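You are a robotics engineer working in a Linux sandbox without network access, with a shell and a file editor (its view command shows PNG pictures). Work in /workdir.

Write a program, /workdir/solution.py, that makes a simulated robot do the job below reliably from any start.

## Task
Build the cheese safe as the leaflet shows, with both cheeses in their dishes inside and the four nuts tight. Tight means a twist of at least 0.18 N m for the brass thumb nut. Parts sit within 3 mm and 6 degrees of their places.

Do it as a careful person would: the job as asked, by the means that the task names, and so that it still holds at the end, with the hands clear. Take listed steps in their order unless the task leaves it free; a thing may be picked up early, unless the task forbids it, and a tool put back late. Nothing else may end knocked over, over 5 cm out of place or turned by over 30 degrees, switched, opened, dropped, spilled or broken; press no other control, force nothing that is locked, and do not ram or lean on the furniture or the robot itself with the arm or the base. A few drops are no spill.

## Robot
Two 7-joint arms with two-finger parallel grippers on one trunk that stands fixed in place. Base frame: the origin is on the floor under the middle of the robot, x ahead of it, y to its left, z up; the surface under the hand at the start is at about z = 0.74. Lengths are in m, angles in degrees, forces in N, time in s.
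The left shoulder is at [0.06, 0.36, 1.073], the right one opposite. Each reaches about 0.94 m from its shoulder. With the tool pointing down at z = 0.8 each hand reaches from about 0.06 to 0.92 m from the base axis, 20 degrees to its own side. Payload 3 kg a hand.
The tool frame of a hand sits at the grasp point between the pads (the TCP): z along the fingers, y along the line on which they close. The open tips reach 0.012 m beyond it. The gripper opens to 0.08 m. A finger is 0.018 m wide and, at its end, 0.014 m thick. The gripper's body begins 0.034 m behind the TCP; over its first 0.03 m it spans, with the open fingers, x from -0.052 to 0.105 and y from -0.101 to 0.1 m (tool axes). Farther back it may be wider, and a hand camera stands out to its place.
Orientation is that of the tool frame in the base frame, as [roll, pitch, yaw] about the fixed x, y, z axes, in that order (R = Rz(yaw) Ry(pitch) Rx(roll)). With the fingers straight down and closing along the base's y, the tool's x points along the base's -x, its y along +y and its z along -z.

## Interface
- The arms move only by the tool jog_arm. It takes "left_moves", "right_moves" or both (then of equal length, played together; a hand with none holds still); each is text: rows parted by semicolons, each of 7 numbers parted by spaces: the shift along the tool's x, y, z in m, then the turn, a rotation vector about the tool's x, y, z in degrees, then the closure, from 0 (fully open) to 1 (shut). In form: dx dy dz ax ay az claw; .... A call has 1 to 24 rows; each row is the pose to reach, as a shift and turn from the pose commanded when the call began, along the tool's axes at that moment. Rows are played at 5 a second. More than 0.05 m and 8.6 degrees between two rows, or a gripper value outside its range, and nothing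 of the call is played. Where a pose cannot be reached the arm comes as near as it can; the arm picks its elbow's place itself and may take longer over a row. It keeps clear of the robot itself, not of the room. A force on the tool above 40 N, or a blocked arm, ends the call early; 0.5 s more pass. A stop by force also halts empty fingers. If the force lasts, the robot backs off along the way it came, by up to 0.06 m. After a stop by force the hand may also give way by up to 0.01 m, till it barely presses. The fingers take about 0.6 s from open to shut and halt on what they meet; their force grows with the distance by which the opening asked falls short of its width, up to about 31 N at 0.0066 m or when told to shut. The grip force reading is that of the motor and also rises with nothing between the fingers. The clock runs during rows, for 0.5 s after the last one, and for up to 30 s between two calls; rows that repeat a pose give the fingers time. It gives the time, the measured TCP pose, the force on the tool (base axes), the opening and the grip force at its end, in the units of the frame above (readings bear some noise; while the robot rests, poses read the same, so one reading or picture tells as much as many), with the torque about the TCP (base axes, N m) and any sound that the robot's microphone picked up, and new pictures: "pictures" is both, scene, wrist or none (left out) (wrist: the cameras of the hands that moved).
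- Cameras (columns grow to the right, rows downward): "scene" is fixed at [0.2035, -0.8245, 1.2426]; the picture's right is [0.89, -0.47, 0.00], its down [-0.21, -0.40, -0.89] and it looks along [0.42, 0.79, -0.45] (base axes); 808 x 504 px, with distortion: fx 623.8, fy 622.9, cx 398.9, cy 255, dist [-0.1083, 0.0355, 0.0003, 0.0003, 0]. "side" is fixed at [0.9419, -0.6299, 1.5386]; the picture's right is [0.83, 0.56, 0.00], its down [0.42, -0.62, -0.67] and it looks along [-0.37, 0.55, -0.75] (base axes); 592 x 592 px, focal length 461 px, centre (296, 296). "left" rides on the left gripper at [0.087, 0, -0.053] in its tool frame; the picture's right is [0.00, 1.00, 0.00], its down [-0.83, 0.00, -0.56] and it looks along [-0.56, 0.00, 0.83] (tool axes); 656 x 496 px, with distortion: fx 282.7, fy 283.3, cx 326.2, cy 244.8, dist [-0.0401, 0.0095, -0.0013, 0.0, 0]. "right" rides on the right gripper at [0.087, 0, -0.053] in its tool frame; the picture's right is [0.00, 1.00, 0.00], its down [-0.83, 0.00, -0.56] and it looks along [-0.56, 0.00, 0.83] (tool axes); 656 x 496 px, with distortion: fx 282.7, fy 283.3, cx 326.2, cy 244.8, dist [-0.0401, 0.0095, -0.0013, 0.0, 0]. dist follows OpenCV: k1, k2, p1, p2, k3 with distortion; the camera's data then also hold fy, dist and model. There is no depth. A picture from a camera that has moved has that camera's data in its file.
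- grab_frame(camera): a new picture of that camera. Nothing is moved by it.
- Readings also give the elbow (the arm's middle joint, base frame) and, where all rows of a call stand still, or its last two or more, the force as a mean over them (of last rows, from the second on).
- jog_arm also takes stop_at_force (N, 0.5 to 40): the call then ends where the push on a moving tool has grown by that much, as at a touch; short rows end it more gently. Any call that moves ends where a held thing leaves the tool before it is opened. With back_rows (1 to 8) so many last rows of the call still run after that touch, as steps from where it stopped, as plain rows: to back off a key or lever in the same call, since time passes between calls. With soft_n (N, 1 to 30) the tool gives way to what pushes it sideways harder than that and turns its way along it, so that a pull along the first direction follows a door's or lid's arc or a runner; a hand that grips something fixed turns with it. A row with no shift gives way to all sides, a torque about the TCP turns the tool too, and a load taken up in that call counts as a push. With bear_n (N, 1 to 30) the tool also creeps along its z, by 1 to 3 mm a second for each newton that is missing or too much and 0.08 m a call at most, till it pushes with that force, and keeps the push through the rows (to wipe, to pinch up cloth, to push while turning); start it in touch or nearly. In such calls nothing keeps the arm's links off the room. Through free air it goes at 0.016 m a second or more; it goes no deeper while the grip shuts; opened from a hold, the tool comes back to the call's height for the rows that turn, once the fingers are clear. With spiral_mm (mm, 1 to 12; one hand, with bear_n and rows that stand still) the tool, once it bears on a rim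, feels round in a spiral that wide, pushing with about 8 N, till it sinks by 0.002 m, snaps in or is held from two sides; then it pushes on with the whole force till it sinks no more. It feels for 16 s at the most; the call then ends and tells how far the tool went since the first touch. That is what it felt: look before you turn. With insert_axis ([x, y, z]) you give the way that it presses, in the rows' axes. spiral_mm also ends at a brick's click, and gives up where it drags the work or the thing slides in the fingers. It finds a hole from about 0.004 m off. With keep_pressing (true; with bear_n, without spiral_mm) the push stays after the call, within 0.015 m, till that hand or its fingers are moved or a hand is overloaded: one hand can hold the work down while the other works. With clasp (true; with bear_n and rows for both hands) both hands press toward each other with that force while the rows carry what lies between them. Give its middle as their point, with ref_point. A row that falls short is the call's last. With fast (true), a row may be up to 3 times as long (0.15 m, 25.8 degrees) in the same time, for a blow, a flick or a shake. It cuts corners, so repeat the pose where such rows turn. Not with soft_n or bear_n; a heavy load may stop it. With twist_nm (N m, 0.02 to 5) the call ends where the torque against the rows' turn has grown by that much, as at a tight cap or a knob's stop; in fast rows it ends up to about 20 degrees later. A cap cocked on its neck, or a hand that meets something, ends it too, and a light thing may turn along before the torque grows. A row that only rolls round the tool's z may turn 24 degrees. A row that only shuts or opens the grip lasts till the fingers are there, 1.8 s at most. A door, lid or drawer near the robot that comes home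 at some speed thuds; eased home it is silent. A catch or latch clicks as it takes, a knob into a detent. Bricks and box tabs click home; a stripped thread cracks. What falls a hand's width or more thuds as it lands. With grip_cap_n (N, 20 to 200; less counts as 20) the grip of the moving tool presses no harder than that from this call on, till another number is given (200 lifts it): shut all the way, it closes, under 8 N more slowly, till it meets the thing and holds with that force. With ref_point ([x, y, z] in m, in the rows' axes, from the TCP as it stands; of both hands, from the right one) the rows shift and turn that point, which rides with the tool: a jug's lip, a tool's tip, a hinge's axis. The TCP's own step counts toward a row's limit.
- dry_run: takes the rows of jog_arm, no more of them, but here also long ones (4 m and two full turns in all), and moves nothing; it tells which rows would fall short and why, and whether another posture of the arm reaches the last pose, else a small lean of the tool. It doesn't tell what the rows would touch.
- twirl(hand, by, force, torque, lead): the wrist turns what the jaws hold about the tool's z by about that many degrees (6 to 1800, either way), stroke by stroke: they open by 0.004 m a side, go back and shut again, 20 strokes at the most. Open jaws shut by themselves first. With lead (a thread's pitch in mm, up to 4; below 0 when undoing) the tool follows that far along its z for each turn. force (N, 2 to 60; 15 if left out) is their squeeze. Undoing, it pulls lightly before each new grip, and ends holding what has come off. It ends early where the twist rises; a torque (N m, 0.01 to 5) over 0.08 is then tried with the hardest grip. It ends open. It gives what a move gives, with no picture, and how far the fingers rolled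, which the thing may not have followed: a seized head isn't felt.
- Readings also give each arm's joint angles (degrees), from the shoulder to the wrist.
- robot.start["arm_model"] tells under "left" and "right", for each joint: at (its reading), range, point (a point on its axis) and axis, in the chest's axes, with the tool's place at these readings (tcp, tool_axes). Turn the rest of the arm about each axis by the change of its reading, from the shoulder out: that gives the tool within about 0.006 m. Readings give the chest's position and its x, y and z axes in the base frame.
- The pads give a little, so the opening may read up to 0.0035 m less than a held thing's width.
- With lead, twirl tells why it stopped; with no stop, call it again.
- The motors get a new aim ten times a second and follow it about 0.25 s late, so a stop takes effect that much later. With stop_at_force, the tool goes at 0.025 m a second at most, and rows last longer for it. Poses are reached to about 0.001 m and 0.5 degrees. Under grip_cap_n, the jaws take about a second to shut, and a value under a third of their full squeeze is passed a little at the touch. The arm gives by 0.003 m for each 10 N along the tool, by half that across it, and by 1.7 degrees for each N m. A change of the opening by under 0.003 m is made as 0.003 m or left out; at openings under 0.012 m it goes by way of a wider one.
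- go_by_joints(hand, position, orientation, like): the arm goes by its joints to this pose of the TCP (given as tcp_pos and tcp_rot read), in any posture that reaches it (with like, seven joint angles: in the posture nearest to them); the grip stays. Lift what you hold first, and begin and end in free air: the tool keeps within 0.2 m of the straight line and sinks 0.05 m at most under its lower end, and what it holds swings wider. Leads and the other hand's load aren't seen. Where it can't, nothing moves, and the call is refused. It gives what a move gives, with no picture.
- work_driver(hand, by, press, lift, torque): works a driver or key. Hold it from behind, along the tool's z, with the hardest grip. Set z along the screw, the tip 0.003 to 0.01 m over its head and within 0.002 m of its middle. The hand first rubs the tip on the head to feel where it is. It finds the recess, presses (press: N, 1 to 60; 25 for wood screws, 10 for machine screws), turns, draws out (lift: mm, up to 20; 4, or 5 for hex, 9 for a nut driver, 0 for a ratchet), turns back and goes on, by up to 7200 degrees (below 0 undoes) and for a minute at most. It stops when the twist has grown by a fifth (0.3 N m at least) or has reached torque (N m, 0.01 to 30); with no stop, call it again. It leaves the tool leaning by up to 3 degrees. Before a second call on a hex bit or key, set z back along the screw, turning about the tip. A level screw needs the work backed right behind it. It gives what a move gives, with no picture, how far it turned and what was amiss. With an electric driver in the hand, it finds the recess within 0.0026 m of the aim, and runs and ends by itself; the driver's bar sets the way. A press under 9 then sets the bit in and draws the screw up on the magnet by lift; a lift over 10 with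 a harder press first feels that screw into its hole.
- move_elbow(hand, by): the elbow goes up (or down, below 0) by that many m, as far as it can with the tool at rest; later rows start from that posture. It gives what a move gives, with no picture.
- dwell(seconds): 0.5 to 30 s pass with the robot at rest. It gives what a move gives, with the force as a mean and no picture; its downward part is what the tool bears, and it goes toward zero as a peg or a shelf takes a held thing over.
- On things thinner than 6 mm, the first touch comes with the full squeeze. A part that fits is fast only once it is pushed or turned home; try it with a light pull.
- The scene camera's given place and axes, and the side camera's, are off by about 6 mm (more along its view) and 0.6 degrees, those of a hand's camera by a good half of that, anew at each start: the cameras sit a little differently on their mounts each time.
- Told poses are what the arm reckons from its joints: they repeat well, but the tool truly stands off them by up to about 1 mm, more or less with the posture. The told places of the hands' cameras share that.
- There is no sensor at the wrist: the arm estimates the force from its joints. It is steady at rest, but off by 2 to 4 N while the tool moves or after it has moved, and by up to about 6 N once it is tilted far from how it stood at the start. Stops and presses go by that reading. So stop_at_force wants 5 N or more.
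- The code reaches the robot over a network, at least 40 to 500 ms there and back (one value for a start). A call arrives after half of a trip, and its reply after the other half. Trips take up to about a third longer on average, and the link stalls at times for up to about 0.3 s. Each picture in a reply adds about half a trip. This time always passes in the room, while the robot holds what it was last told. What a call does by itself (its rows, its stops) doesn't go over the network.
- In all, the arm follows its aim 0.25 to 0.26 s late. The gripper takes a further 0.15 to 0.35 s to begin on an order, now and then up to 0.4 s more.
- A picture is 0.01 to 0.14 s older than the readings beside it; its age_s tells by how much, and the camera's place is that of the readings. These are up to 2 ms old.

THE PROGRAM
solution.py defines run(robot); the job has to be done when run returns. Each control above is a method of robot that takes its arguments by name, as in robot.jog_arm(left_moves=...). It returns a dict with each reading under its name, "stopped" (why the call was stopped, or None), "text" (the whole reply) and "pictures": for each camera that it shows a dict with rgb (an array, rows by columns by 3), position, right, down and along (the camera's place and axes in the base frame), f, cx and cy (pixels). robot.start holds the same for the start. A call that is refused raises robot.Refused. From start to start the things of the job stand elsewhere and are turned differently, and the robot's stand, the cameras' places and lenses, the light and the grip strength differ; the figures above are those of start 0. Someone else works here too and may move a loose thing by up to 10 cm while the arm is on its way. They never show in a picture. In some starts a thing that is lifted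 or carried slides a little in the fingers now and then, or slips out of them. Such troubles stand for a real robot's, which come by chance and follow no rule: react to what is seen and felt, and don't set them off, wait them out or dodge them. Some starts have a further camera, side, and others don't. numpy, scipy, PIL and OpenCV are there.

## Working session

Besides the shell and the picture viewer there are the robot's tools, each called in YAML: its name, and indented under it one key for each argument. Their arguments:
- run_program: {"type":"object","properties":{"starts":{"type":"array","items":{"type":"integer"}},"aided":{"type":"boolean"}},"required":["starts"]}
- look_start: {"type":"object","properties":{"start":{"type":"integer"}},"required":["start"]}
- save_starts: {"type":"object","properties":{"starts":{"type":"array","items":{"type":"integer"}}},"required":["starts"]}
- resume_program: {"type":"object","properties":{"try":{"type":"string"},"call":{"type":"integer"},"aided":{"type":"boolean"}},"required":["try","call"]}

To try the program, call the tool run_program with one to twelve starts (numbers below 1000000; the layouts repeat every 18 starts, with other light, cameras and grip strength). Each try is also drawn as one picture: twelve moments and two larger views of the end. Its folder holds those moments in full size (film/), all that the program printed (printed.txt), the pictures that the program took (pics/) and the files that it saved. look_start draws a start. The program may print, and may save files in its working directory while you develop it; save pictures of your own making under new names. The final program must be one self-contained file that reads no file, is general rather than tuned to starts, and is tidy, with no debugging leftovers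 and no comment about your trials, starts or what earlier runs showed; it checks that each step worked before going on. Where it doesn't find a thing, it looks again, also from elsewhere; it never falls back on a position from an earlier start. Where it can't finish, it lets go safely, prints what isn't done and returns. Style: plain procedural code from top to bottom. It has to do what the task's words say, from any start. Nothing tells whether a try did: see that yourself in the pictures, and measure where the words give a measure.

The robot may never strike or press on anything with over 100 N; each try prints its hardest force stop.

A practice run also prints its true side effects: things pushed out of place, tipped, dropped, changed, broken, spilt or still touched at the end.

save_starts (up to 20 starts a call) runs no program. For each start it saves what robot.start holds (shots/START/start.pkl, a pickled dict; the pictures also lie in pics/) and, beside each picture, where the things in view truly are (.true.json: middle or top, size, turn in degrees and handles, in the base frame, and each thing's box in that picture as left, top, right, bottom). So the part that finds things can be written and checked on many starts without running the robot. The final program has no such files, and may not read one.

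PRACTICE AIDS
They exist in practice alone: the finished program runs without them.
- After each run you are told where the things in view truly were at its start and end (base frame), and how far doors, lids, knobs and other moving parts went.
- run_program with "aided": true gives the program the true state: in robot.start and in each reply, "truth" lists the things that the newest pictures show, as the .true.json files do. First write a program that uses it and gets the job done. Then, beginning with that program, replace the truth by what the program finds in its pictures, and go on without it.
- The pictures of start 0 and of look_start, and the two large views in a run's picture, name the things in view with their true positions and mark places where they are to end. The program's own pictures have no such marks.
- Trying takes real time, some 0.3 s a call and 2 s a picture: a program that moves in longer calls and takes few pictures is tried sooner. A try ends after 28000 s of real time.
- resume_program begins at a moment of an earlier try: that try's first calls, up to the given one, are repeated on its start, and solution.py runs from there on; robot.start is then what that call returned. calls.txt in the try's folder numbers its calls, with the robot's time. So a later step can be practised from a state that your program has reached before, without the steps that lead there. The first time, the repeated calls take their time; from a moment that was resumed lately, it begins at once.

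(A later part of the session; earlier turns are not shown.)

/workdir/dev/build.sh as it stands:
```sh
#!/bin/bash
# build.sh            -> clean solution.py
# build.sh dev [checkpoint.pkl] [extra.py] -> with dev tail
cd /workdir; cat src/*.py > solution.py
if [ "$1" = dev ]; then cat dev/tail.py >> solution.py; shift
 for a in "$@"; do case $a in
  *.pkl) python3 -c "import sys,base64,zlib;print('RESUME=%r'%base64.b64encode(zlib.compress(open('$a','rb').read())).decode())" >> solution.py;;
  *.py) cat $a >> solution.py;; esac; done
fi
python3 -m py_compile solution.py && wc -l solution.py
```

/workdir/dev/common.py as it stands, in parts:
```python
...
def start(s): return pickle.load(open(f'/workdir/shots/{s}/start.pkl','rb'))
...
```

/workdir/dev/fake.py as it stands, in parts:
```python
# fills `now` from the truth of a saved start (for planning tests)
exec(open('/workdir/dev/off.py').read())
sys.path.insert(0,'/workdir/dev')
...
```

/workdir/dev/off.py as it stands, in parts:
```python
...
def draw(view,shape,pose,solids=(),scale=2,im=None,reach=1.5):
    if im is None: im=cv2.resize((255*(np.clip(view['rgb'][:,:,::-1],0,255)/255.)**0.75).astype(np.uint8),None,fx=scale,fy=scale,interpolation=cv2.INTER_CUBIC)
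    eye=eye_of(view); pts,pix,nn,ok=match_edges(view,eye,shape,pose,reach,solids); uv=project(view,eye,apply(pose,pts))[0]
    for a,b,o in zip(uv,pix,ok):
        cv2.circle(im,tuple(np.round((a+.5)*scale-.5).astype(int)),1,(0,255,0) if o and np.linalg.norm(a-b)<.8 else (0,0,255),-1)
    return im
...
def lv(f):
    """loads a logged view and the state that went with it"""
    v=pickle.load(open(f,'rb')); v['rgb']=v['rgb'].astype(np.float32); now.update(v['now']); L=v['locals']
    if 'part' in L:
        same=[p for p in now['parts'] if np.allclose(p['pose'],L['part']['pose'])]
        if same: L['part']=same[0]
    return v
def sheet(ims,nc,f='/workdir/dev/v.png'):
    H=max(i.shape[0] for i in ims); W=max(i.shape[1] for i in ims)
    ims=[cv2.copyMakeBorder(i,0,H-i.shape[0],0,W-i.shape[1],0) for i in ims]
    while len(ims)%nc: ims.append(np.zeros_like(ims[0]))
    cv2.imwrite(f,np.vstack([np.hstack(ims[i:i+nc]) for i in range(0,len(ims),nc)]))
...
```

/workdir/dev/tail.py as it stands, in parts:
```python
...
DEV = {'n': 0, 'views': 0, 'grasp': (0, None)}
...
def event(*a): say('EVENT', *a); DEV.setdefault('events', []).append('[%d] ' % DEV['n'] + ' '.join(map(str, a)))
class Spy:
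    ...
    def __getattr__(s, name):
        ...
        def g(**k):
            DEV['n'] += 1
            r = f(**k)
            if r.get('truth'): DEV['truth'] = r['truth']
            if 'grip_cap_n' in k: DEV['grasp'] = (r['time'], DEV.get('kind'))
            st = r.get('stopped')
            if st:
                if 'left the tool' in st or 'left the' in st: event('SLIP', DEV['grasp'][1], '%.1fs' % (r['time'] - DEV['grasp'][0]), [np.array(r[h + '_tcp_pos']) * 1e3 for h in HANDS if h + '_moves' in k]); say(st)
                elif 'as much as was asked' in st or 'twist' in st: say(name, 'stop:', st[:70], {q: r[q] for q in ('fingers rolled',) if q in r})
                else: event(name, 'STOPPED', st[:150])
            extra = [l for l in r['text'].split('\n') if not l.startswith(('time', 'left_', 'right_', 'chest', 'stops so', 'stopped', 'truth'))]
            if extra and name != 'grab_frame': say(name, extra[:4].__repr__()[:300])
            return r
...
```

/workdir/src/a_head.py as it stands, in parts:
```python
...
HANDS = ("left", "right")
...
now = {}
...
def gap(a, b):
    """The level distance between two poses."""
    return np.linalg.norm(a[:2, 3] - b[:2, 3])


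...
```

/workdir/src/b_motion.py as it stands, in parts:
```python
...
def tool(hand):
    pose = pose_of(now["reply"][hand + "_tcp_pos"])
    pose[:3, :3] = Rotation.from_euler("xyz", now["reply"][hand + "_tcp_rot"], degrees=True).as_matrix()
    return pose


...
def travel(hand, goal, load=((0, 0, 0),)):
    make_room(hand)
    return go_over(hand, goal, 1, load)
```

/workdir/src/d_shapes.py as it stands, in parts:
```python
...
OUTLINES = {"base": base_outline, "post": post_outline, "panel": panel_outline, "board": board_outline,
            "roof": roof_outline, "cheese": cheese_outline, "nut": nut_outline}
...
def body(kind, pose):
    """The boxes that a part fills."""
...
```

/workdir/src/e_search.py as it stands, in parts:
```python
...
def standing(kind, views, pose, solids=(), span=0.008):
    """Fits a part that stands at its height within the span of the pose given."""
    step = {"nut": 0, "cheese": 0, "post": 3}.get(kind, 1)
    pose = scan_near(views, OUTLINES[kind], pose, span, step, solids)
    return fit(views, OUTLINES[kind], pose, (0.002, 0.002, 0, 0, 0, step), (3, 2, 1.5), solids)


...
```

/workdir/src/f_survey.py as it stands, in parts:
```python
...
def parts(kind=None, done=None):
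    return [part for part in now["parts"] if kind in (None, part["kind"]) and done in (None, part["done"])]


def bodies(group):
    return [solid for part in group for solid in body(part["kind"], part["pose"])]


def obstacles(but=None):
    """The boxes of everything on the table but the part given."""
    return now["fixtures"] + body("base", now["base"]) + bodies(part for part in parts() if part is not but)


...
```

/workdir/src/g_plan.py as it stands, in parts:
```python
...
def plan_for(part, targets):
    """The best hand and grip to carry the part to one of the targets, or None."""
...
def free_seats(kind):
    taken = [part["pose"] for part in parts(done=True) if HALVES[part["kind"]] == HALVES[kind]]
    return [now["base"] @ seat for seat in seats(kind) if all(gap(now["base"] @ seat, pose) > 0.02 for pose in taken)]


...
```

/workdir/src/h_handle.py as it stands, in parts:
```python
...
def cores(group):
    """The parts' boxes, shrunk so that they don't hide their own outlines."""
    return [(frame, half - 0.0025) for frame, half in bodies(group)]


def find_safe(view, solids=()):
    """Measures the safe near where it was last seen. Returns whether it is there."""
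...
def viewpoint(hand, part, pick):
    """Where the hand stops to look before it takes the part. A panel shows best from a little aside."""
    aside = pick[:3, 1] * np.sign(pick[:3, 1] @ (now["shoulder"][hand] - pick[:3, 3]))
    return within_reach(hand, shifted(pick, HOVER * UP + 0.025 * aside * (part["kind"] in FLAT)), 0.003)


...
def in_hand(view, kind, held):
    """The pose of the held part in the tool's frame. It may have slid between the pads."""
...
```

run_program:
  starts: [0,1,10,3]
  aided: true

```text
start 0: the program ran to its end; ended at 1307 s after 376 calls; force stops 0; side effects: none; picture: runs/015_start0/film.png
truly, at the start (base frame, m): cheese safe base middle [0.648, 0.021, 0.813], turned -86.0 degrees; corner post middle [0.528, 0.373, 0.802], turned -98.0 degrees; corner post middle [0.52, 0.316, 0.802], turned -98.0 degrees; corner post middle [0.511, 0.259, 0.802], turned -8.0 degrees; corner post middle [0.503, 0.201, 0.802], turned 82.0 degrees; gauze panel middle [0.746, 0.24, 0.798], turned -79.0 degrees; gauze panel middle [0.794, 0.249, 0.798], turned -79.0 degrees; gauze panel middle [0.841, 0.258, 0.798], turned -79.0 degrees; back board middle [0.888, 0.267, 0.798], turned -79.0 degrees; small cured cheese middle [0.576, -0.201, 0.759], turned 151.0 degrees; small cured cheese middle [0.618, -0.286, 0.759], turned 86.0 degrees; cheese safe roof middle [0.795, -0.26, 0.758], turned -90.0 degrees; brass thumb nut middle [0.454, -0.313, 0.748], turned 54.0 degrees; brass thumb nut middle [0.645, -0.432, 0.748], turned -113.0 degrees; brass thumb nut middle [0.846, -0.058, 0.748], turned 8.0 degrees; brass thumb nut middle [0.848, 0.021, 0.748], turned 100.0 degrees
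truly, at the end (base frame, m): cheese safe base middle [0.443, 0.025, 0.813], turned -85.0 degrees; corner post middle [0.532, -0.05, 0.812], turned 95.0 degrees; corner post middle [0.355, 0.1, 0.812], turned -85.0 degrees; corner post middle [0.369, -0.064, 0.812], turned 5.0 degrees; corner post middle [0.519, 0.114, 0.812], turned -171.0 degrees; gauze panel middle [0.451, -0.057, 0.814], turned -175.0 degrees; gauze panel middle [0.438, 0.107, 0.814], turned 5.0 degrees; gauze panel middle [0.526, 0.031, 0.814], turned -86.0 degrees; back board middle [0.363, 0.019, 0.814], turned -85.0 degrees; small cured cheese middle [0.442, 0.057, 0.783], turned -175.0 degrees; small cured cheese middle [0.448, -0.008, 0.783], turned 105.0 degrees; cheese safe roof middle [0.444, 0.025, 0.88], turned -85.0 degrees; brass thumb nut middle [0.368, -0.063, 0.88], turned 70.0 degrees; brass thumb nut middle [0.532, -0.05, 0.88], turned -93.0 degrees; brass thumb nut middle [0.355, 0.1, 0.88], turned 23.0 degrees; brass thumb nut middle [0.518, 0.113, 0.88], turned 16.0 degrees
done
[29] SLIP base 3.4s [array([586.1,  21.7, 782.3])]
[76] jog_arm STOPPED stopped in row 6 (left hand): the arm was blocked; the commanded pose is now the measured one
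[216] find_again roof [ 796.8 -259.8  750. ]
[220]   -> True [ 796.2 -259.   750. ] []
[224] find_again roof [ 796.2 -259.   750. ]
[228]   -> True [ 796.1 -258.8  750. ] []
[232] find_again roof [ 796.1 -258.8  750. ]
[236]   -> True [ 796.5 -258.6  750. ] []
[264]   insert nut False [0.8 0.2 6.8] [-0.7  0.9  0.9]
[270] jog_arm STOPPED stopped in row 2 (right hand): it sank and bears again, or is held from two sides; the commanded pose is now the measured one
[321]   insert nut False [ 0.2 -1.2  6.6] [ 3.7  0.1 -0.7]
[327] jog_arm STOPPED stopped in row 2 (left hand): it sank and bears again, or is held from two sides; the commanded pose is now the measured one
[354]   insert nut False [0.4 0.4 7.6] [-0.2 -0.3  1.7]
[360] jog_arm STOPPED stopped in row 2 (right hand): it sank and bears again, or is held from two sides; the commanded pose is now the measured one
END t=1306 calls 376 views 82 cpu 43

start 1: the program ran to its end; ended at 1359 s after 343 calls; force stops 0; side effects: none; picture: runs/015_start1/film.png
truly, at the start (base frame, m): cheese safe base middle [0.688, 0.061, 0.813], turned 9.0 degrees; corner post middle [0.779, -0.302, 0.802], turned 94.0 degrees; corner post middle [0.775, -0.244, 0.802], turned 94.0 degrees; corner post middle [0.772, -0.186, 0.802], turned -176.0 degrees; corner post middle [0.768, -0.128, 0.802], turned -86.0 degrees; gauze panel middle [0.612, -0.215, 0.798], turned 85.0 degrees; gauze panel middle [0.564, -0.211, 0.798], turned 85.0 degrees; gauze panel middle [0.516, -0.207, 0.798], turned 85.0 degrees; back board middle [0.469, -0.203, 0.798], turned 85.0 degrees; small cured cheese middle [0.846, 0.24, 0.759], turned 5.0 degrees; small cured cheese middle [0.752, 0.396, 0.759], turned -49.0 degrees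; cheese safe roof middle [0.576, 0.326, 0.758], turned -88.0 degrees; brass thumb nut middle [0.746, 0.243, 0.748], turned -163.0 degrees; brass thumb nut middle [0.694, 0.488, 0.748], turned -6.0 degrees; brass thumb nut middle [0.511, 0.089, 0.748], turned -43.0 degrees; brass thumb nut middle [0.388, -0.206, 0.748], turned -127.0 degrees
truly, at the end (base frame, m): cheese safe base middle [0.587, 0.023, 0.813], turned 10.0 degrees; corner post middle [0.682, -0.044, 0.812], turned 99.0 degrees; corner post middle [0.52, -0.072, 0.812], turned 9.0 degrees; corner post middle [0.654, 0.118, 0.812], turned -171.0 degrees; corner post middle [0.492, 0.091, 0.812], turned -78.0 degrees; gauze panel middle [0.507, 0.009, 0.814], turned 100.0 degrees; gauze panel middle [0.668, 0.036, 0.814], turned 100.0 degrees; gauze panel middle [0.574, 0.104, 0.814], turned 9.0 degrees; back board middle [0.602, -0.057, 0.814], turned 10.0 degrees; small cured cheese middle [0.558, 0.018, 0.783], turned -120.0 degrees; small cured cheese middle [0.619, 0.028, 0.783], turned -70.0 degrees; cheese safe roof middle [0.587, 0.023, 0.88], turned 10.0 degrees; brass thumb nut middle [0.52, -0.071, 0.88], turned 136.0 degrees; brass thumb nut middle [0.654, 0.118, 0.88], turned -87.0 degrees; brass thumb nut middle [0.492, 0.09, 0.88], turned -42.0 degrees; brass thumb nut middle [0.682, -0.044, 0.88], turned -40.0 degrees
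done
[63] find_again cheese [847.1 239.6 778. ]
[67]   -> True [847.2 239.6 778. ] []
[248]   insert nut False [-0.7  0.6  4.1] [ 1.4 -1.  -0.9]
END t=1358 calls 343 views 69 cpu 39

start 10: the program ran to its end; ended at 399 s after 164 calls; force stops 0; side effects: cs panel3 is still touched; picture: runs/015_start10/film.png
truly, at the start (base frame, m): cheese safe base middle [0.683, -0.02, 0.813], turned -94.0 degrees; corner post middle [0.541, 0.367, 0.802], turned -75.0 degrees; corner post middle [0.557, 0.311, 0.802], turned -75.0 degrees; corner post middle [0.572, 0.255, 0.802], turned 15.0 degrees; corner post middle [0.587, 0.199, 0.802], turned 105.0 degrees; gauze panel middle [0.745, 0.29, 0.798], turned -111.0 degrees; gauze panel middle [0.79, 0.272, 0.798], turned -111.0 degrees; gauze panel middle [0.834, 0.255, 0.798], turned -111.0 degrees; back board middle [0.879, 0.237, 0.798], turned -111.0 degrees; small cured cheese middle [0.472, -0.055, 0.759], turned 162.0 degrees; small cured cheese middle [0.551, -0.267, 0.759], turned 9.0 degrees; cheese safe roof middle [0.753, -0.286, 0.758], turned -85.0 degrees; brass thumb nut middle [0.615, -0.478, 0.748], turned 168.0 degrees; brass thumb nut middle [0.801, -0.462, 0.748], turned -121.0 degrees; brass thumb nut middle [0.9, -0.174, 0.748], turned 30.0 degrees; brass thumb nut middle [0.844, -0.127, 0.748], turned -50.0 degrees
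truly, at the end (base frame, m): cheese safe base middle [0.619, 0.007, 0.813], turned -94.0 degrees; corner post middle [0.696, -0.081, 0.812], turned 86.0 degrees; corner post middle [0.543, 0.095, 0.812], turned -100.0 degrees; corner post middle [0.531, -0.07, 0.812], turned -10.0 degrees; corner post middle [0.708, 0.083, 0.812], turned 176.0 degrees; gauze panel middle [0.754, 0.287, 0.798], turned -112.0 degrees; gauze panel middle [0.799, 0.269, 0.798], turned -112.0 degrees; gauze panel middle [0.843, 0.251, 0.798], turned -112.0 degrees; back board middle [0.382, 0.379, 1.099], turned 0.0 degrees; small cured cheese middle [0.621, 0.039, 0.783], turned -142.0 degrees; small cured cheese middle [0.617, -0.027, 0.783], turned 35.0 degrees; cheese safe roof middle [0.753, -0.286, 0.758], turned -85.0 degrees; brass thumb nut middle [0.615, -0.478, 0.748], turned 168.0 degrees; brass thumb nut middle [0.801, -0.462, 0.748], turned -121.0 degrees; brass thumb nut middle [0.9, -0.174, 0.748], turned 30.0 degrees; brass thumb nut middle [0.844, -0.127, 0.748], turned -50.0 degrees
not done
[29] SLIP base 3.8s [array([625.8,  -2.7, 782.4])]
[147]   insert board False [ 0.8  0.5 90.1] [-0.4  2.4  1.3]
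[153] jog_arm STOPPED stopped in row 2 (left hand): it sank and bears again, or is held from two sides; the commanded pose is now the measured one
[157]   insert board False [-15.4  23.1  69.2] [  1.4 -10.3   8. ]
[160] safe not found
[162] safe not found
[162] fit_part board FAILED
END t=399 calls 164 views 38 cpu 32

start 3: the program ran to its end; ended at 577 s after 289 calls; force stops 0; side effects: none; picture: runs/015_start3/film.png
truly, at the start (base frame, m): cheese safe base middle [0.688, -0.065, 0.813], turned -168.0 degrees; corner post middle [0.564, 0.272, 0.802], turned -95.0 degrees; corner post middle [0.559, 0.215, 0.802], turned -95.0 degrees; corner post middle [0.554, 0.157, 0.802], turned -5.0 degrees; corner post middle [0.549, 0.099, 0.802], turned 85.0 degrees; gauze panel middle [0.703, 0.226, 0.798], turned -94.0 degrees; gauze panel middle [0.751, 0.222, 0.798], turned -94.0 degrees; gauze panel middle [0.799, 0.219, 0.798], turned -94.0 degrees; back board middle [0.846, 0.215, 0.798], turned -94.0 degrees; small cured cheese middle [0.496, -0.018, 0.759], turned 61.0 degrees; small cured cheese middle [0.512, -0.327, 0.759], turned 125.0 degrees; cheese safe roof middle [0.756, -0.432, 0.758], turned -94.0 degrees; brass thumb nut middle [0.591, -0.245, 0.748], turned -172.0 degrees; brass thumb nut middle [0.704, -0.225, 0.748], turned 160.0 degrees; brass thumb nut middle [0.805, -0.24, 0.748], turned -141.0 degrees; brass thumb nut middle [0.858, 0.016, 0.748], turned -91.0 degrees
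truly, at the end (base frame, m): cheese safe base middle [0.446, -0.084, 0.813], turned -169.0 degrees; corner post middle [0.542, -0.149, 0.812], turned 101.0 degrees; corner post middle [0.381, -0.181, 0.812], turned 11.0 degrees; corner post middle [0.35, -0.02, 0.812], turned -78.0 degrees; corner post middle [0.511, 0.011, 0.812], turned -169.0 degrees; gauze panel middle [0.462, -0.165, 0.814], turned -169.0 degrees; gauze panel middle [0.366, -0.101, 0.814], turned -79.0 degrees; gauze panel middle [0.527, -0.069, 0.814], turned -79.0 degrees; back board middle [0.431, -0.005, 0.814], turned -169.0 degrees; small cured cheese middle [0.415, -0.092, 0.783], turned -63.0 degrees; small cured cheese middle [0.478, -0.079, 0.783], turned 167.0 degrees; cheese safe roof middle [0.756, -0.432, 0.758], turned -94.0 degrees; brass thumb nut middle [0.591, -0.245, 0.748], turned -172.0 degrees; brass thumb nut middle [0.704, -0.225, 0.748], turned 160.0 degrees; brass thumb nut middle [0.805, -0.24, 0.748], turned -141.0 degrees; brass thumb nut middle [0.858, 0.016, 0.748], turned -91.0 degrees
not done
[41] SLIP base 6.1s [array([561.2, -85.2, 782.8])]
[227] find_again roof [ 756.  -433.2  750. ]
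[231]   -> True [ 755.6 -432.1  750. ] []
[235] find_again roof [ 755.6 -432.1  750. ]
[239]   -> True [ 755.5 -432.6  750. ] []
[243] find_again roof [ 755.5 -432.6  750. ]
[247]   -> True [ 755.7 -432.6  750. ] []
[251] find_again roof [ 755.7 -432.6  750. ]
[255]   -> True [ 755.7 -432.4  750. ] []
[259] find_again roof [ 755.7 -432.4  750. ]
[263]   -> True [ 755.8 -432.4  750. ] []
[267] find_again roof [ 755.8 -432.4  750. ]
[271]   -> True [ 755.8 -432.7  750. ] []
[275] find_again roof [ 755.8 -432.7  750. ]
END t=577 calls 289 views 80 cpu 44
```

```bash
cd /workdir; sed -n 1,200p runs/015_start0/log.txt | grep -v "fit standing/\(post\|panel\)" | cut -c1-170 | awk '{n=substr($1,2,length($1)-2)+0} n<=80 || (n>=212 && n<=218) || (n>=238&&n<=282)'
```

```text
[1] jog_arm ["left joints allow a turn about the tool's z of: [220.0, -120.0]", "right joints allow a turn about the tool's z of: [120.0, -220.0]"]
[4] jog_arm ["left joints allow a turn about the tool's z of: [220.0, -190.0]", "right joints allow a turn about the tool's z of: [130.0, -220.0]"]
[7] jog_arm ["right joints allow a turn about the tool's z of: [180.0, -270.0]"]
[8] jog_arm ["left joints allow a turn about the tool's z of: [280.0, -80.0]"]
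[10] jog_arm ["left joints allow a turn about the tool's z of: [190.0, -160.0]"]
[12] jog_arm ["left joints allow a turn about the tool's z of: [120.0, -240.0]"]
[13]    fit calibrate/base_outline share 0.90 d [-2.3 -3.7  0. ] rot [ 0.   0.  -0.1] at [647.8  20.7 740. ]
[14] jog_arm ["left joints allow a turn about the tool's z of: [260.0, -190.0]"]
[15] jog_arm ["left joints allow a turn about the tool's z of: [270.0, -180.0]"]
[16] jog_arm ["right joints allow a turn about the tool's z of: [80.0, -280.0]"]
[18] jog_arm ["right joints allow a turn about the tool's z of: [160.0, -190.0]"]
[20] jog_arm ["right joints allow a turn about the tool's z of: [240.0, -110.0]"]
[21]    fit calibrate/base_outline share 0.92 d [ 1.  -0.2  0. ] rot [0. 0. 0.] at [647.9  21.8 740. ]
[21] CHECKPOINT arrange t=36
[21] slide [-200.    0.    0.]
[22] jog_arm ["right joints allow a turn about the tool's z of: [190.0, -260.0]"]
[23] jog_arm ["right joints allow a turn about the tool's z of: [180.0, -270.0]"]
[24] jog_arm ["left joints allow a turn about the tool's z of: [280.0, -70.0]"]
[25]    fit find_safe/safe_outline share 0.86 d [ 0.2  1.  -0.1] rot [ 0.   0.  -0.1] at [647.9  20.9 739.9]
[26] jog_arm ["left joints allow a turn about the tool's z of: [270.0, -110.0]"]
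[27] jog_arm ["left joints allow a turn about the tool's z of: [270.0, -110.0]"]
[28] jog_arm ["left joints allow a turn about the tool's z of: [270.0, -110.0]"]
[29] EVENT SLIP base 3.4s [array([586.1,  21.7, 782.3])]
[29] stopped in row 8 (left hand): the held thing left the tool; the commanded pose is now the measured one
[29] jog_arm ["left joints allow a turn about the tool's z of: [280.0, -110.0]"]
[30] jog_arm ["left joints allow a turn about the tool's z of: [280.0, -110.0]"]
[31] jog_arm ["left joints allow a turn about the tool's z of: [280.0, -110.0]"]
[32] jog_arm ["left joints allow a turn about the tool's z of: [280.0, -70.0]"]
[33]    fit find_safe/safe_outline share 0.85 d [ 0.4  0.9 -0.2] rot [ 0.   0.  -0.5] at [593.2  23.  739.8]
[33] slide [-140.    0.    0.]
[34] jog_arm ["left joints allow a turn about the tool's z of: [280.0, -70.0]"]
[35]    fit find_safe/safe_outline share 0.83 d [ 0.1  1.2 -0.1] rot [0. 0. 0.] at [593.   23.  739.9]
[36] jog_arm ["left joints allow a turn about the tool's z of: [280.0, -110.0]"]
[37] jog_arm ["left joints allow a turn about the tool's z of: [280.0, -110.0]"]
[38] jog_arm ["left joints allow a turn about the tool's z of: [280.0, -110.0]"]
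[39] jog_arm ["left joints allow a turn about the tool's z of: [300.0, -120.0]"]
[40] jog_arm ["left joints allow a turn about the tool's z of: [300.0, -120.0]"]
[41] jog_arm ["left joints allow a turn about the tool's z of: [300.0, -110.0]"]
[42] jog_arm ["left joints allow a turn about the tool's z of: [300.0, -60.0]"]
[43]    fit find_safe/safe_outline share 0.92 d [-0.7  0.6 -0.5] rot [0.  0.  0.1] at [454.5  24.3 739.5]
[43] CHECKPOINT fit_part cheese t=104
[44] jog_arm ["left joints allow a turn about the tool's z of: [270.0, -110.0]"]
[45] jog_arm ["right joints allow a turn about the tool's z of: [220.0, -180.0]"]
[46]    fit standing/cheese_outline share 0.69 d [ 0.5 -0.4  0. ] rot [0. 0. 0.] at [ 618.1 -284.3  778. ]
[47] jog_arm ["right joints allow a turn about the tool's z of: [220.0, -180.0]"]
[48] jog_arm ["right joints allow a turn about the tool's z of: [220.0, -180.0]"]
[49] jog_arm ["right joints allow a turn about the tool's z of: [220.0, -180.0]"]
[50] jog_arm ["right joints allow a turn about the tool's z of: [220.0, -180.0]"]
[51] jog_arm ["right joints allow a turn about the tool's z of: [220.0, -180.0]"]
[51]   plan right 75 0 0 0.8 w 0.0534
[52] jog_arm ["right joints allow a turn about the tool's z of: [160.0, -200.0]"]
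[53]    fit in_hand/outline share 0.83 d [ 0.7  0.5 -1.2] rot [-0.  -1.5  0. ] at [451.   34.  935.3]
[53]    fit find_safe/safe_outline share 0.96 d [ 0.5 -1.1 -0.3] rot [ 0.   0.  -0.2] at [454.5  24.9 739.7]
[54] jog_arm ["right joints allow a turn about the tool's z of: [210.0, -200.0]"]
[55] jog_arm stop: stopped in row 8 (right hand): the force on the tool changed by as muc {}
[55] jog_arm ["right joints allow a turn about the tool's z of: [210.0, -200.0]"]
[55]   insert cheese True [0.6 0.3 1.4] [-1.  -1.7  2. ]
[56] jog_arm ["right joints allow a turn about the tool's z of: [210.0, -200.0]"]
[57] jog_arm ["right joints allow a turn about the tool's z of: [210.0, -200.0]"]
[58] jog_arm ["right joints allow a turn about the tool's z of: [160.0, -190.0]"]
[59]    fit find_safe/safe_outline share 0.78 d [-0.7 -0.3  0.2] rot [0.  0.  0.2] at [454.8  25.2 740.2]
[59]    fit sits/cheese_outline share 0.53 d [ 0.2 -2.4  0.4] rot [ 0.  0. -0.] at [458.5  -9.9 802.5]
[59] CHECKPOINT fit_part cheese t=132
[60] jog_arm ["right joints allow a turn about the tool's z of: [200.0, -210.0]"]
[61]    fit standing/cheese_outline share 0.79 d [-0.3 -0.3  0. ] rot [0. 0. 0.] at [ 576.7 -199.5  778. ]
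[62] jog_arm ["right joints allow a turn about the tool's z of: [200.0, -210.0]"]
[63] jog_arm ["right joints allow a turn about the tool's z of: [200.0, -210.0]"]
[64] jog_arm ["right joints allow a turn about the tool's z of: [200.0, -210.0]"]
[65] jog_arm ["right joints allow a turn about the tool's z of: [200.0, -210.0]"]
[66] jog_arm ["right joints allow a turn about the tool's z of: [200.0, -210.0]"]
[66]   plan right 60 0 0 1.1 w 0.0537
[67] jog_arm ["right joints allow a turn about the tool's z of: [160.0, -200.0]"]
[68]    fit in_hand/outline share 0.77 d [ 0.5  0.5 -1. ] rot [-0.  -1.3  0. ] at [452.2  34.7 937.5]
[68]    fit find_safe/safe_outline share 0.95 d [ 0.4 -0.8 -0.2] rot [ 0.   0.  -0.1] at [454.6  24.7 739.8]
[69] jog_arm ["right joints allow a turn about the tool's z of: [200.0, -200.0]"]
[70] jog_arm ["right joints allow a turn about the tool's z of: [200.0, -200.0]"]
[70]   insert cheese True [-0.3  0.2  1.5] [-3.3 -1.8  5.8]
[71] jog_arm ["right joints allow a turn about the tool's z of: [200.0, -200.0]"]
[72] jog_arm ["right joints allow a turn about the tool's z of: [200.0, -200.0]"]
[73] jog_arm ["right joints allow a turn about the tool's z of: [160.0, -190.0]"]
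[74]    fit find_safe/safe_outline share 0.78 d [-1.4  0.   0.1] rot [0.  0.  0.2] at [454.7  25.3 740.1]
[74]    fit sits/cheese_outline share 0.70 d [ 0.3 -0.2 -0.7] rot [ 0.  0. -0.] at [452.4  58.1 801.5]
[74] CHECKPOINT fit_part post t=156
[75] jog_arm ["right joints allow a turn about the tool's z of: [180.0, -270.0]"]
[76] EVENT jog_arm STOPPED stopped in row 6 (left hand): the arm was blocked; the commanded pose is now the measured one
[76] jog_arm ["left joints allow a turn about the tool's z of: [250.0, -120.0]", 'the left forearm leant on something, up to 21 N']
[77]   grooves 1.12
[78] jog_arm ["left joints allow a turn about the tool's z of: [170.0, -190.0]"]
[79] jog_arm ["left joints allow a turn about the tool's z of: [170.0, -150.0]"]
[80] jog_arm ["left joints allow a turn about the tool's z of: [170.0, -150.0]"]
```

```bash
cd /workdir && cat runs/015_start10/log.txt | cut -c1-170 | awk '{n=substr($1,2,length($1)-2)+0} n>=133'; grep -h grooves runs/015*/log.txt | awk '{printf "%s ",$3}'
```

```text
[133] jog_arm ["left joints allow a turn about the tool's z of: [80.0, -280.0]"]
[134] jog_arm ["left joints allow a turn about the tool's z of: [80.0, -280.0]"]
[135] jog_arm ["left joints allow a turn about the tool's z of: [80.0, -270.0]"]
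[136]    fit find_safe/safe_outline share 0.77 d [ 0.  -0.8  0.7] rot [0.  0.  0.1] at [634.7  -4.8 740.7]
[136]    fit sits/post_outline share 0.97 d [ 0.  -0.  -0.5] rot [ 0.   0.  -0.3] at [710.9 -92.1 862.2]
[136] CHECKPOINT fit_part board t=314
[137] jog_arm ["left joints allow a turn about the tool's z of: [130.0, -220.0]"]
[138]    fit standing/board_outline share 0.66 d [0.2 0.  0. ] rot [ 0.   0.  -0.2] at [879.7 236.6 845. ]
[139] jog_arm ["left joints allow a turn about the tool's z of: [130.0, -210.0]"]
[140] jog_arm ["left joints allow a turn about the tool's z of: [130.0, -200.0]"]
[141] jog_arm ["left joints allow a turn about the tool's z of: [130.0, -200.0]"]
[142] jog_arm ["left joints allow a turn about the tool's z of: [130.0, -210.0]"]
[143] jog_arm ["left joints allow a turn about the tool's z of: [120.0, -210.0]"]
[143]   plan left 180 -21 0 9.6 w 0.0056
[144] jog_arm ["left joints allow a turn about the tool's z of: [170.0, -170.0]"]
[145]    fit in_hand/outline share 1.00 d [0.5 0.3 0.8] rot [ 0.  -0.1  0.1] at [630.1 -57.3 997.9]
[145]    fit find_safe/safe_outline share 0.78 d [0.3 0.2 0.4] rot [0. 0. 0.] at [634.5  -5.5 740.4]
[146] jog_arm ["left joints allow a turn about the tool's z of: [190.0, -160.0]"]
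[147] jog_arm stop: stopped in row 8 (left hand): the force on the tool changed by as much {}
[147] jog_arm ["left joints allow a turn about the tool's z of: [190.0, -160.0]"]
[147] EVENT   insert board False [ 0.8  0.5 90.1] [-0.4  2.4  1.3]
[148] jog_arm ["left joints allow a turn about the tool's z of: [190.0, -160.0]"]
[149] jog_arm ["left joints allow a turn about the tool's z of: [170.0, -170.0]"]
[150]    fit in_hand/outline share 0.98 d [-0.7  0.   0.7] rot [ 0.  -0.7  0. ] at [629.8 -60.4 998.8]
[150]    fit find_safe/safe_outline share 0.79 d [0.2 0.1 0.6] rot [ 0.   0.  -0.1] at [634.4  -5.3 740.6]
[151] jog_arm ["left joints allow a turn about the tool's z of: [190.0, -160.0]"]
[152] jog_arm stop: stopped in row 8 (left hand): the force on the tool changed by as much {}
[152] jog_arm ["left joints allow a turn about the tool's z of: [190.0, -160.0]"]
[153] EVENT jog_arm STOPPED stopped in row 2 (left hand): it sank and bears again, or is held from two sides; the commanded pose is now the measured one
[153] jog_arm ["left joints allow a turn about the tool's z of: [190.0, -160.0]", 'the left tool went since the first touch: [0.0012, 0.0108, -0.0119]']
[154] jog_arm stop: stopped in row 2 (left hand): the force on the tool changed by as much {}
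[154] jog_arm ["left joints allow a turn about the tool's z of: [190.0, -160.0]"]
[155] jog_arm ["left joints allow a turn about the tool's z of: [190.0, -160.0]", 'the left tool went since the first touch: [-0.0078, 0.0063, -0.0016]']
[156] jog_arm stop: stopped in row 2 (left hand): the force on the tool changed by as much {}
[156] jog_arm ["left joints allow a turn about the tool's z of: [190.0, -160.0]"]
[157] jog_arm ["left joints allow a turn about the tool's z of: [190.0, -160.0]", 'the left tool went since the first touch: [-0.0109, 0.0045, -0.0009]']
[157] EVENT   insert board False [-15.4  23.1  69.2] [  1.4 -10.3   8. ]
[158] jog_arm ["left joints allow a turn about the tool's z of: [190.0, -160.0]"]
[159] jog_arm ["left joints allow a turn about the tool's z of: [170.0, -170.0]"]
[160]    fit in_hand/outline share 0.64 d [-0.  -0.1  0.4] rot [-0.1 -0.4  0.3] at [631.  -55.4 993.4]
[160]    fit find_safe/safe_outline share 0.17 d [ 0.7  0.5 -0.1] rot [ 0.   0.  -0.3] at [625.9   2.5 739.9]
[160] EVENT safe not found
[161] jog_arm ["left joints allow a turn about the tool's z of: [170.0, -170.0]"]
[162]    fit in_hand/outline share 0.67 d [ 0.5 -0.1  0.5] rot [-0.  -0.1  0.1] at [ 629.3  -61.5 1001.6]
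[162]    fit find_safe/safe_outline share 0.27 d [ 1.5  1.  -0.3] rot [ 0.  0. -0.] at [625.5   4.3 739.7]
[162] EVENT safe not found
[162] EVENT fit_part board FAILED
[163] jog_arm ["left joints allow a turn about the tool's z of: [270.0, -180.0]"]
[164] jog_arm ["right joints allow a turn about the tool's z of: [180.0, -270.0]"]
1.12 1.35 1.36 0.19 0.25 0.22 0.58 0.88 1.06 1.13 1.01 0.71 0.96 1.09 1.25 1.33 0.20 0.20 0.32 0.28 1.05 1.06 1.02 0.26 0.25 0.20 0.54 
```

```bash
cd /workdir && cat > dev/sv.py <<'E'
# sv.py ncols scale run:call ... draws a logged view with the outlines that were fitted in it
exec(open('/workdir/dev/off.py').read())
nc=int(sys.argv[1]); sc=float(sys.argv[2]); ims=[]
for a in sys.argv[3:]:
    r,c,*cr=a.split(':'); v=lv(glob.glob('/workdir/runs/%s/v%03d.pkl'%(r,int(c)))[0]); L=v['locals']; im=None; S=int(np.ceil(sc))
    kind=L.get('kind'); focus=now['base'][:3,3]
    if v['caller']=='take' and gap(v['tool'],L['part']['pose'])<.1:
        p,q=standing(kind,[v],L['part']['pose'],obstacles(L['part'])); im=draw(v,OUTLINES[kind],p,obstacles(L['part']),S); focus=p[:3,3]
    else:
        sol=[]
        if v['caller']=='put':
            now['reply']={}; p=v['tool']@in_hand(v,kind,L['plan']['held']); im=draw(v,OUTLINES[kind],p,(),S); sol=body(kind,p)
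        if v['caller']=='sits': im=draw(v,OUTLINES[kind],L['part']['pose'],cores(parts(done=True)),S)
        find_safe(v,sol)
        if parts('roof',True):
            im=draw(v,roof_outline,parts('roof')[0]['pose'],sol,S,im); im=draw(v,tips_outline,now['base'],sol+bodies(parts('nut',True)),S,im)
        else: im=draw(v,safe_outline,now['base'],sol+cores(parts(done=True)),S,im)
    if cr: x0,y0,x1,y1=map(int,cr[0].split(',')); im=im[y0*S:y1*S,x0*S:x1*S]
    im=cv2.resize(im,None,fx=sc/S,fy=sc/S,interpolation=cv2.INTER_AREA); cv2.putText(im,a,(3,16),0,.55,(255,255,255),2); ims.append(im)
sheet(ims,nc)
E
python3 dev/sv.py 2 1.3 015_start10:138 015_start10:145 015_start0:216 015_start0:77;  grep -v "joints allow" runs/015_start0/log.txt | cut -c1-150 | awk '{n=substr($1,2,length($1)-2)+0} (n>=212 && n<=218) || (n>=238&&n<=282)'
```

```text
[214]    fit find_safe/safe_outline share 0.66 d [-1.2 -0.1  1.1] rot [0. 0. 0.] at [455.   24.8 741.1]
[216]    fit standing/roof_outline share 0.48 d [-0.4 -0.5  0. ] rot [ 0.   0.  -0.2] at [ 795.3 -259.2  750. ]
[216] EVENT find_again roof [ 796.8 -259.8  750. ]
[238]    fit find_safe/safe_outline share 0.66 d [-0.9  0.2  1.2] rot [ 0.  0. -0.] at [454.7  25.  741.2]
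[240]    fit standing/roof_outline share 0.51 d [0.2 0.5 0. ] rot [ 0.   0.  -0.1] at [ 795.  -259.4  750. ]
[245]   plan right 0 0 0 0.4 w 0.0159
[247]    fit in_hand/outline share 0.74 d [-0.1  0.6 -1.4] rot [ 0.1 -0.1  0. ] at [452.4  24.6 939.2]
[249]   insert roof True [-0.2  0.3  0.5] [-2.4 -0.1  1. ]
[253]    fit sits/roof_outline share 0.85 d [ 0.3 -0.1  0.1] rot [0.  0.  0.4] at [454.7  25.2 873.2]
[253] CHECKPOINT fit_part nut t=485
[255]    fit standing/nut_outline share 0.76 d [-0.2 -0.1  0. ] rot [0. 0. 0.] at [ 454.9 -311.4  756. ]
[260]   plan right 45 0 0 2.2 w 0.026
[262]    fit in_hand/outline share 0.71 d [-1.1  0.5  0.5] rot [-0.  -0.5  0. ] at [451.3  10.6 997.5]
[262]    fit find_safe/roof_outline share 0.78 d [-0.2 -0.9  1. ] rot [ 0.   0.  -0.1] at [454.6  25.1 873. ]
[262]    fit find_safe/tips_outline share 0.95 d [0.1 0.5 0. ] rot [ 0.  0. -0.] at [454.1  24.9 740.9]
[264] jog_arm stop: stopped in row 6 (right hand): the force on the tool changed by as muc {}
[264] EVENT   insert nut False [0.8 0.2 6.8] [-0.7  0.9  0.9]
[267]    fit in_hand/outline share 0.74 d [-0.5  0.2  0.4] rot [ 0.  -0.6  0. ] at [454.   10.5 998.6]
[267]    fit find_safe/roof_outline share 0.78 d [0.2 0.  1. ] rot [0.  0.  0.1] at [454.6  25.2 873. ]
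[267]    fit find_safe/tips_outline share 0.92 d [-0.   0.1  0. ] rot [ 0.  0. -0.] at [454.   25.  740.9]
[269] jog_arm stop: stopped in row 6 (right hand): the force on the tool changed by as muc {}
[270] EVENT jog_arm STOPPED stopped in row 2 (right hand): it sank and bears again, or is held from two sides; the commanded pose is now the measured 
[271]   insert nut True [-0.2  1.1 -0.5] [ 1.  -1.1  1.3]
[275]    fit find_safe/roof_outline share 0.79 d [-0.7 -0.8  1. ] rot [0.  0.  0.2] at [454.5  24.6 873. ]
[275]    fit find_safe/tips_outline share 0.89 d [-0.2 -0.1  0. ] rot [0. 0. 0.] at [453.9  24.1 741. ]
[275]    fit sits/nut_outline share 0.82 d [-0.4  0.2 -1. ] rot [ 0.  0. -0.] at [378.7 -64.7 894.9]
[275] CHECKPOINT tighten nut t=520
[278] twirl ['fingers rolled: 1090.0', 'strokes: 7']
[279] twirl ['fingers rolled: 880.0', 'strokes: 6']
[280] twirl stop: the twist at the wrist rose to the torque asked for {'fingers rolled': 316.0}
[280] twirl ['fingers rolled: 316.0', 'strokes: 4']
```

View /workdir/dev/v.png

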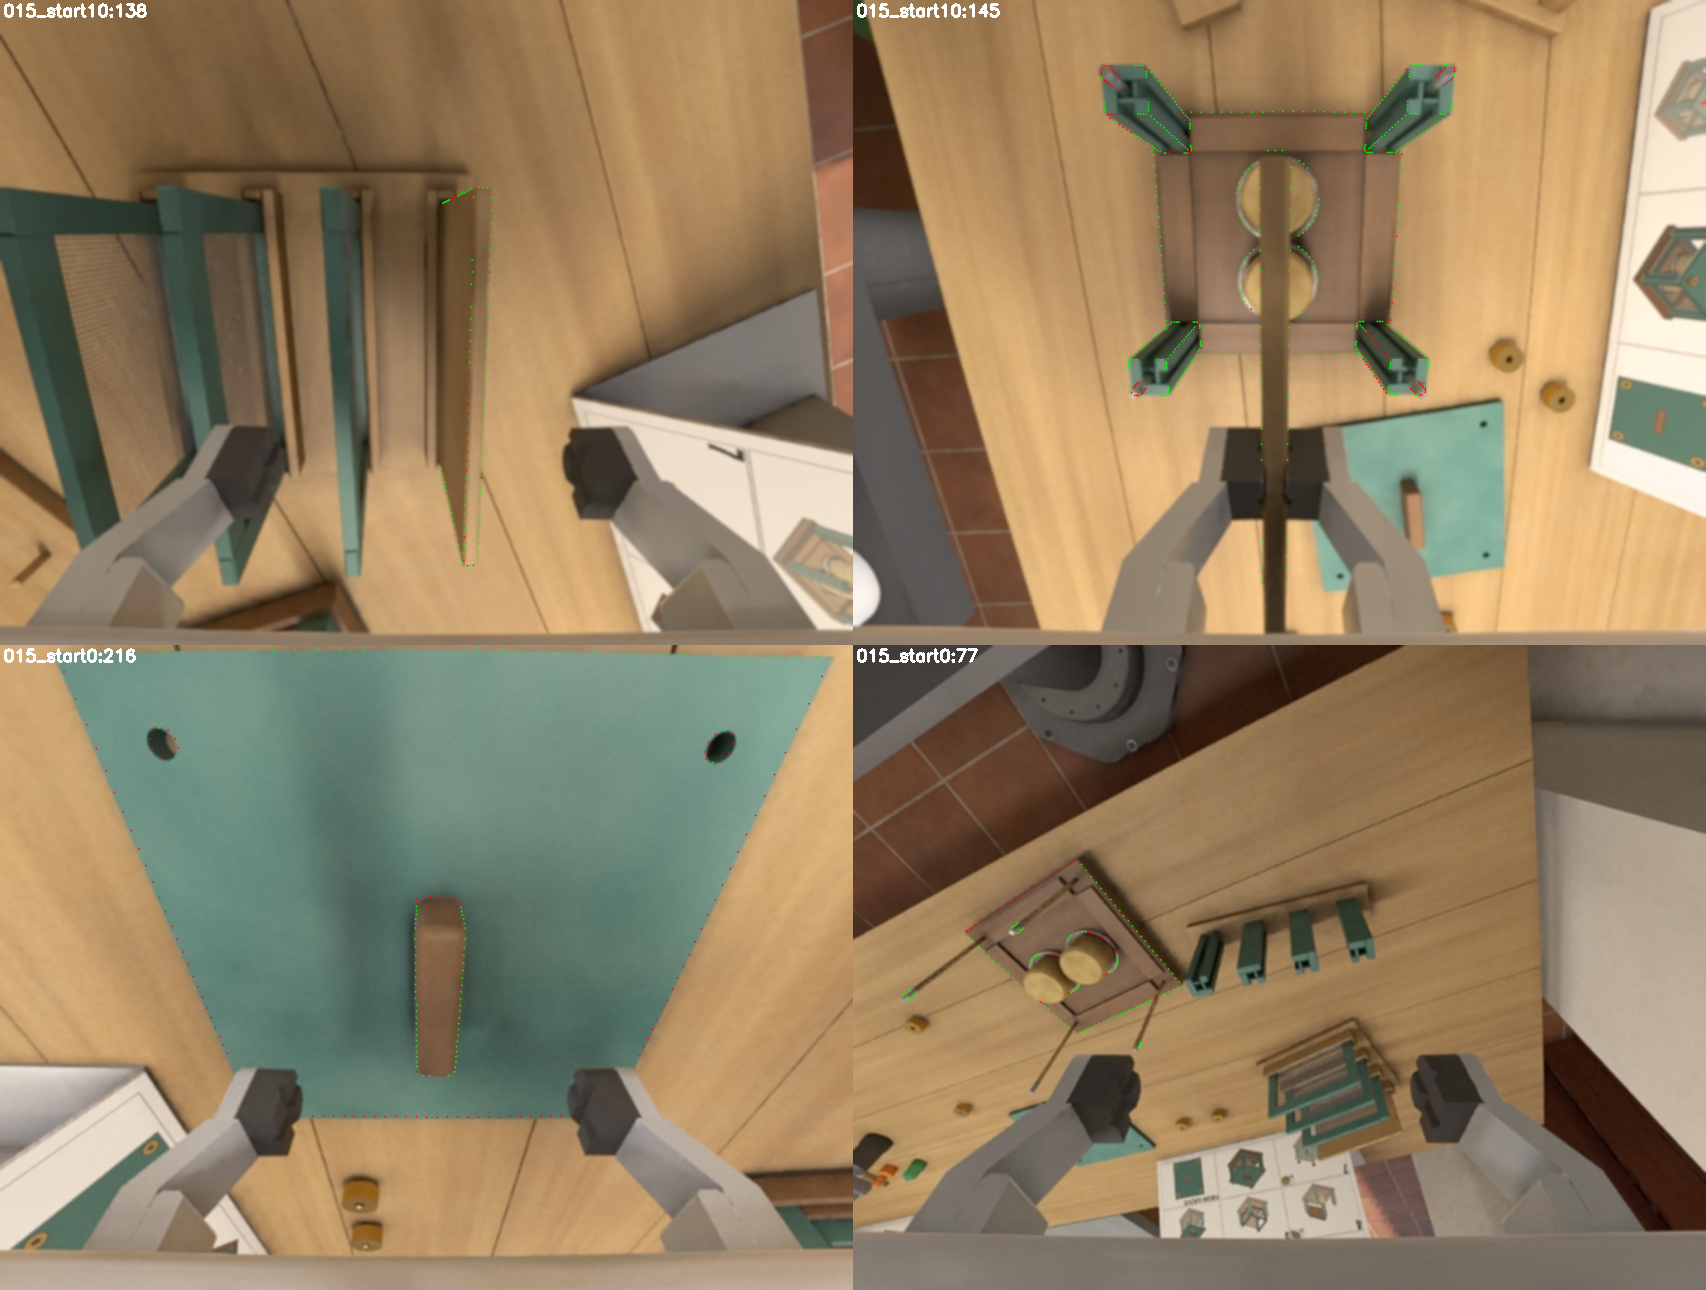

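```bash
cd /workdir && python3 - <<'E'
s=open('dev/tail.py').read()
s=s.replace("""'stopped', 'truth'))]""","""'stopped', 'truth')) and 'joints allow' not in l]
            if any('leant' in l for l in extra): event(extra)
            for h in HANDS:
                if h + '_moves' in k or k.get('hand') == h:
                    DEV.setdefault('track', open('track.txt', 'a', buffering=1)).write('%d %s %s t=%.1f p %s rot %s w %.1f F %s elbow %s q %s\\n' % (DEV['n'], sys._getframe(2).f_code.co_name, h[0], r['time'], np.array(r[h + '_tcp_pos']) * 1e3, np.array(r[h + '_tcp_rot']), r[h + '_gripper_width'] * 1e3, np.array(r[h + '_ft_force']), np.round(np.array(r[h + '_elbow']) * 1e3).astype(int), np.round(r[h + '_joint angles']).astype(int)))""")
s=s.replace("DEV.setdefault('track', open('track.txt', 'a', buffering=1))","open('track.txt', 'a')")
open('dev/tail.py','w').write(s)
E
cat > dev/e4.py <<'E'
def resumed(robot):
    for h in HANDS: print(h,robot.start[h+'_elbow'],robot.start[h+'_joint angles'],tool(h)[:3,3]*1e3)
    part=parts('post')[0]; plan=plan_for(part,free_seats('post')); hand=plan['hand']
    travel(hand,viewpoint(hand,part,part['pose']@plan['pick']))
    robot.grab_frame(camera='scene'); robot.grab_frame(camera='side')
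    print(open('track.txt').read())
E
dev/build.sh dev runs/015_start0/cp074.pkl dev/e4.py; sed -n 74,75p runs/015_start0/calls.txt
```

```text
1557 solution.py
74 156.1 s grab_frame
75 159.8 s jog_arm
```

resume_program:
  try: "runs/015_start0"
  call: 73

```text
start 0: the program ran to its end; ended at 162 s after 4 calls; force stops 0; side effects: none; picture: runs/016_start0/film.png
truly, at the start (base frame, m): cheese safe base middle [0.648, 0.021, 0.813], turned -86.0 degrees; corner post middle [0.528, 0.373, 0.802], turned -98.0 degrees; corner post middle [0.52, 0.316, 0.802], turned -98.0 degrees; corner post middle [0.511, 0.259, 0.802], turned -8.0 degrees; corner post middle [0.503, 0.201, 0.802], turned 82.0 degrees; gauze panel middle [0.746, 0.24, 0.798], turned -79.0 degrees; gauze panel middle [0.794, 0.249, 0.798], turned -79.0 degrees; gauze panel middle [0.841, 0.258, 0.798], turned -79.0 degrees; back board middle [0.888, 0.267, 0.798], turned -79.0 degrees; small cured cheese middle [0.576, -0.201, 0.759], turned 151.0 degrees; small cured cheese middle [0.618, -0.286, 0.759], turned 86.0 degrees; cheese safe roof middle [0.795, -0.26, 0.758], turned -90.0 degrees; brass thumb nut middle [0.454, -0.313, 0.748], turned 54.0 degrees; brass thumb nut middle [0.645, -0.432, 0.748], turned -113.0 degrees; brass thumb nut middle [0.846, -0.058, 0.748], turned 8.0 degrees; brass thumb nut middle [0.848, 0.021, 0.748], turned 100.0 degrees
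truly, at the end (base frame, m): cheese safe base middle [0.454, 0.024, 0.813], turned -85.0 degrees; corner post middle [0.528, 0.373, 0.802], turned -98.0 degrees; corner post middle [0.52, 0.316, 0.802], turned -98.0 degrees; corner post middle [0.511, 0.259, 0.802], turned -8.0 degrees; corner post middle [0.503, 0.201, 0.802], turned 82.0 degrees; gauze panel middle [0.746, 0.24, 0.798], turned -79.0 degrees; gauze panel middle [0.794, 0.249, 0.798], turned -79.0 degrees; gauze panel middle [0.841, 0.258, 0.798], turned -79.0 degrees; back board middle [0.888, 0.267, 0.798], turned -79.0 degrees; small cured cheese middle [0.452, 0.056, 0.783], turned -175.0 degrees; small cured cheese middle [0.458, -0.009, 0.783], turned 105.0 degrees; cheese safe roof middle [0.795, -0.26, 0.758], turned -90.0 degrees; brass thumb nut middle [0.454, -0.313, 0.748], turned 54.0 degrees; brass thumb nut middle [0.645, -0.432, 0.748], turned -113.0 degrees; brass thumb nut middle [0.846, -0.058, 0.748], turned 8.0 degrees; brass thumb nut middle [0.848, 0.021, 0.748], turned 100.0 degrees
left [-0.0219, 0.64, 1.219] [-117.4, 73.9, 137.2, 147.5, -41.2, 98.2, 41.0] [ 360.4  380.4 1128.8]
right [0.144, -0.311, 1.385] [-16.9, 4.5, 60.3, 125.3, -4.9, 52.8, -48.6] [ 454.     4.3 1008.9]
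75 move r t=159.6 p [ 358.6 -379.6 1131.7] rot [-179.9    0.2  179.9] w 79.8 F [ 1.3 -0.3  1.5] elbow [ -91 -208 1320] q [-36 -54  24 151  20  81 -24]
76 move l t=161.2 p [ 394.4  339.4 1103.4] rot [-179.9   -0.3  156.6] w 79.9 F [-0.4  0.5 -0.5] elbow [  43  650 1223] q [-106   72  130  146  -46   95   25]

[76] jog_arm STOPPED stopped in row 6 (left hand): the arm was blocked; the commanded pose is now the measured one
[76] ['the left forearm leant on something, up to 30 N']
END t=161 calls 78 views 0 cpu 0
```

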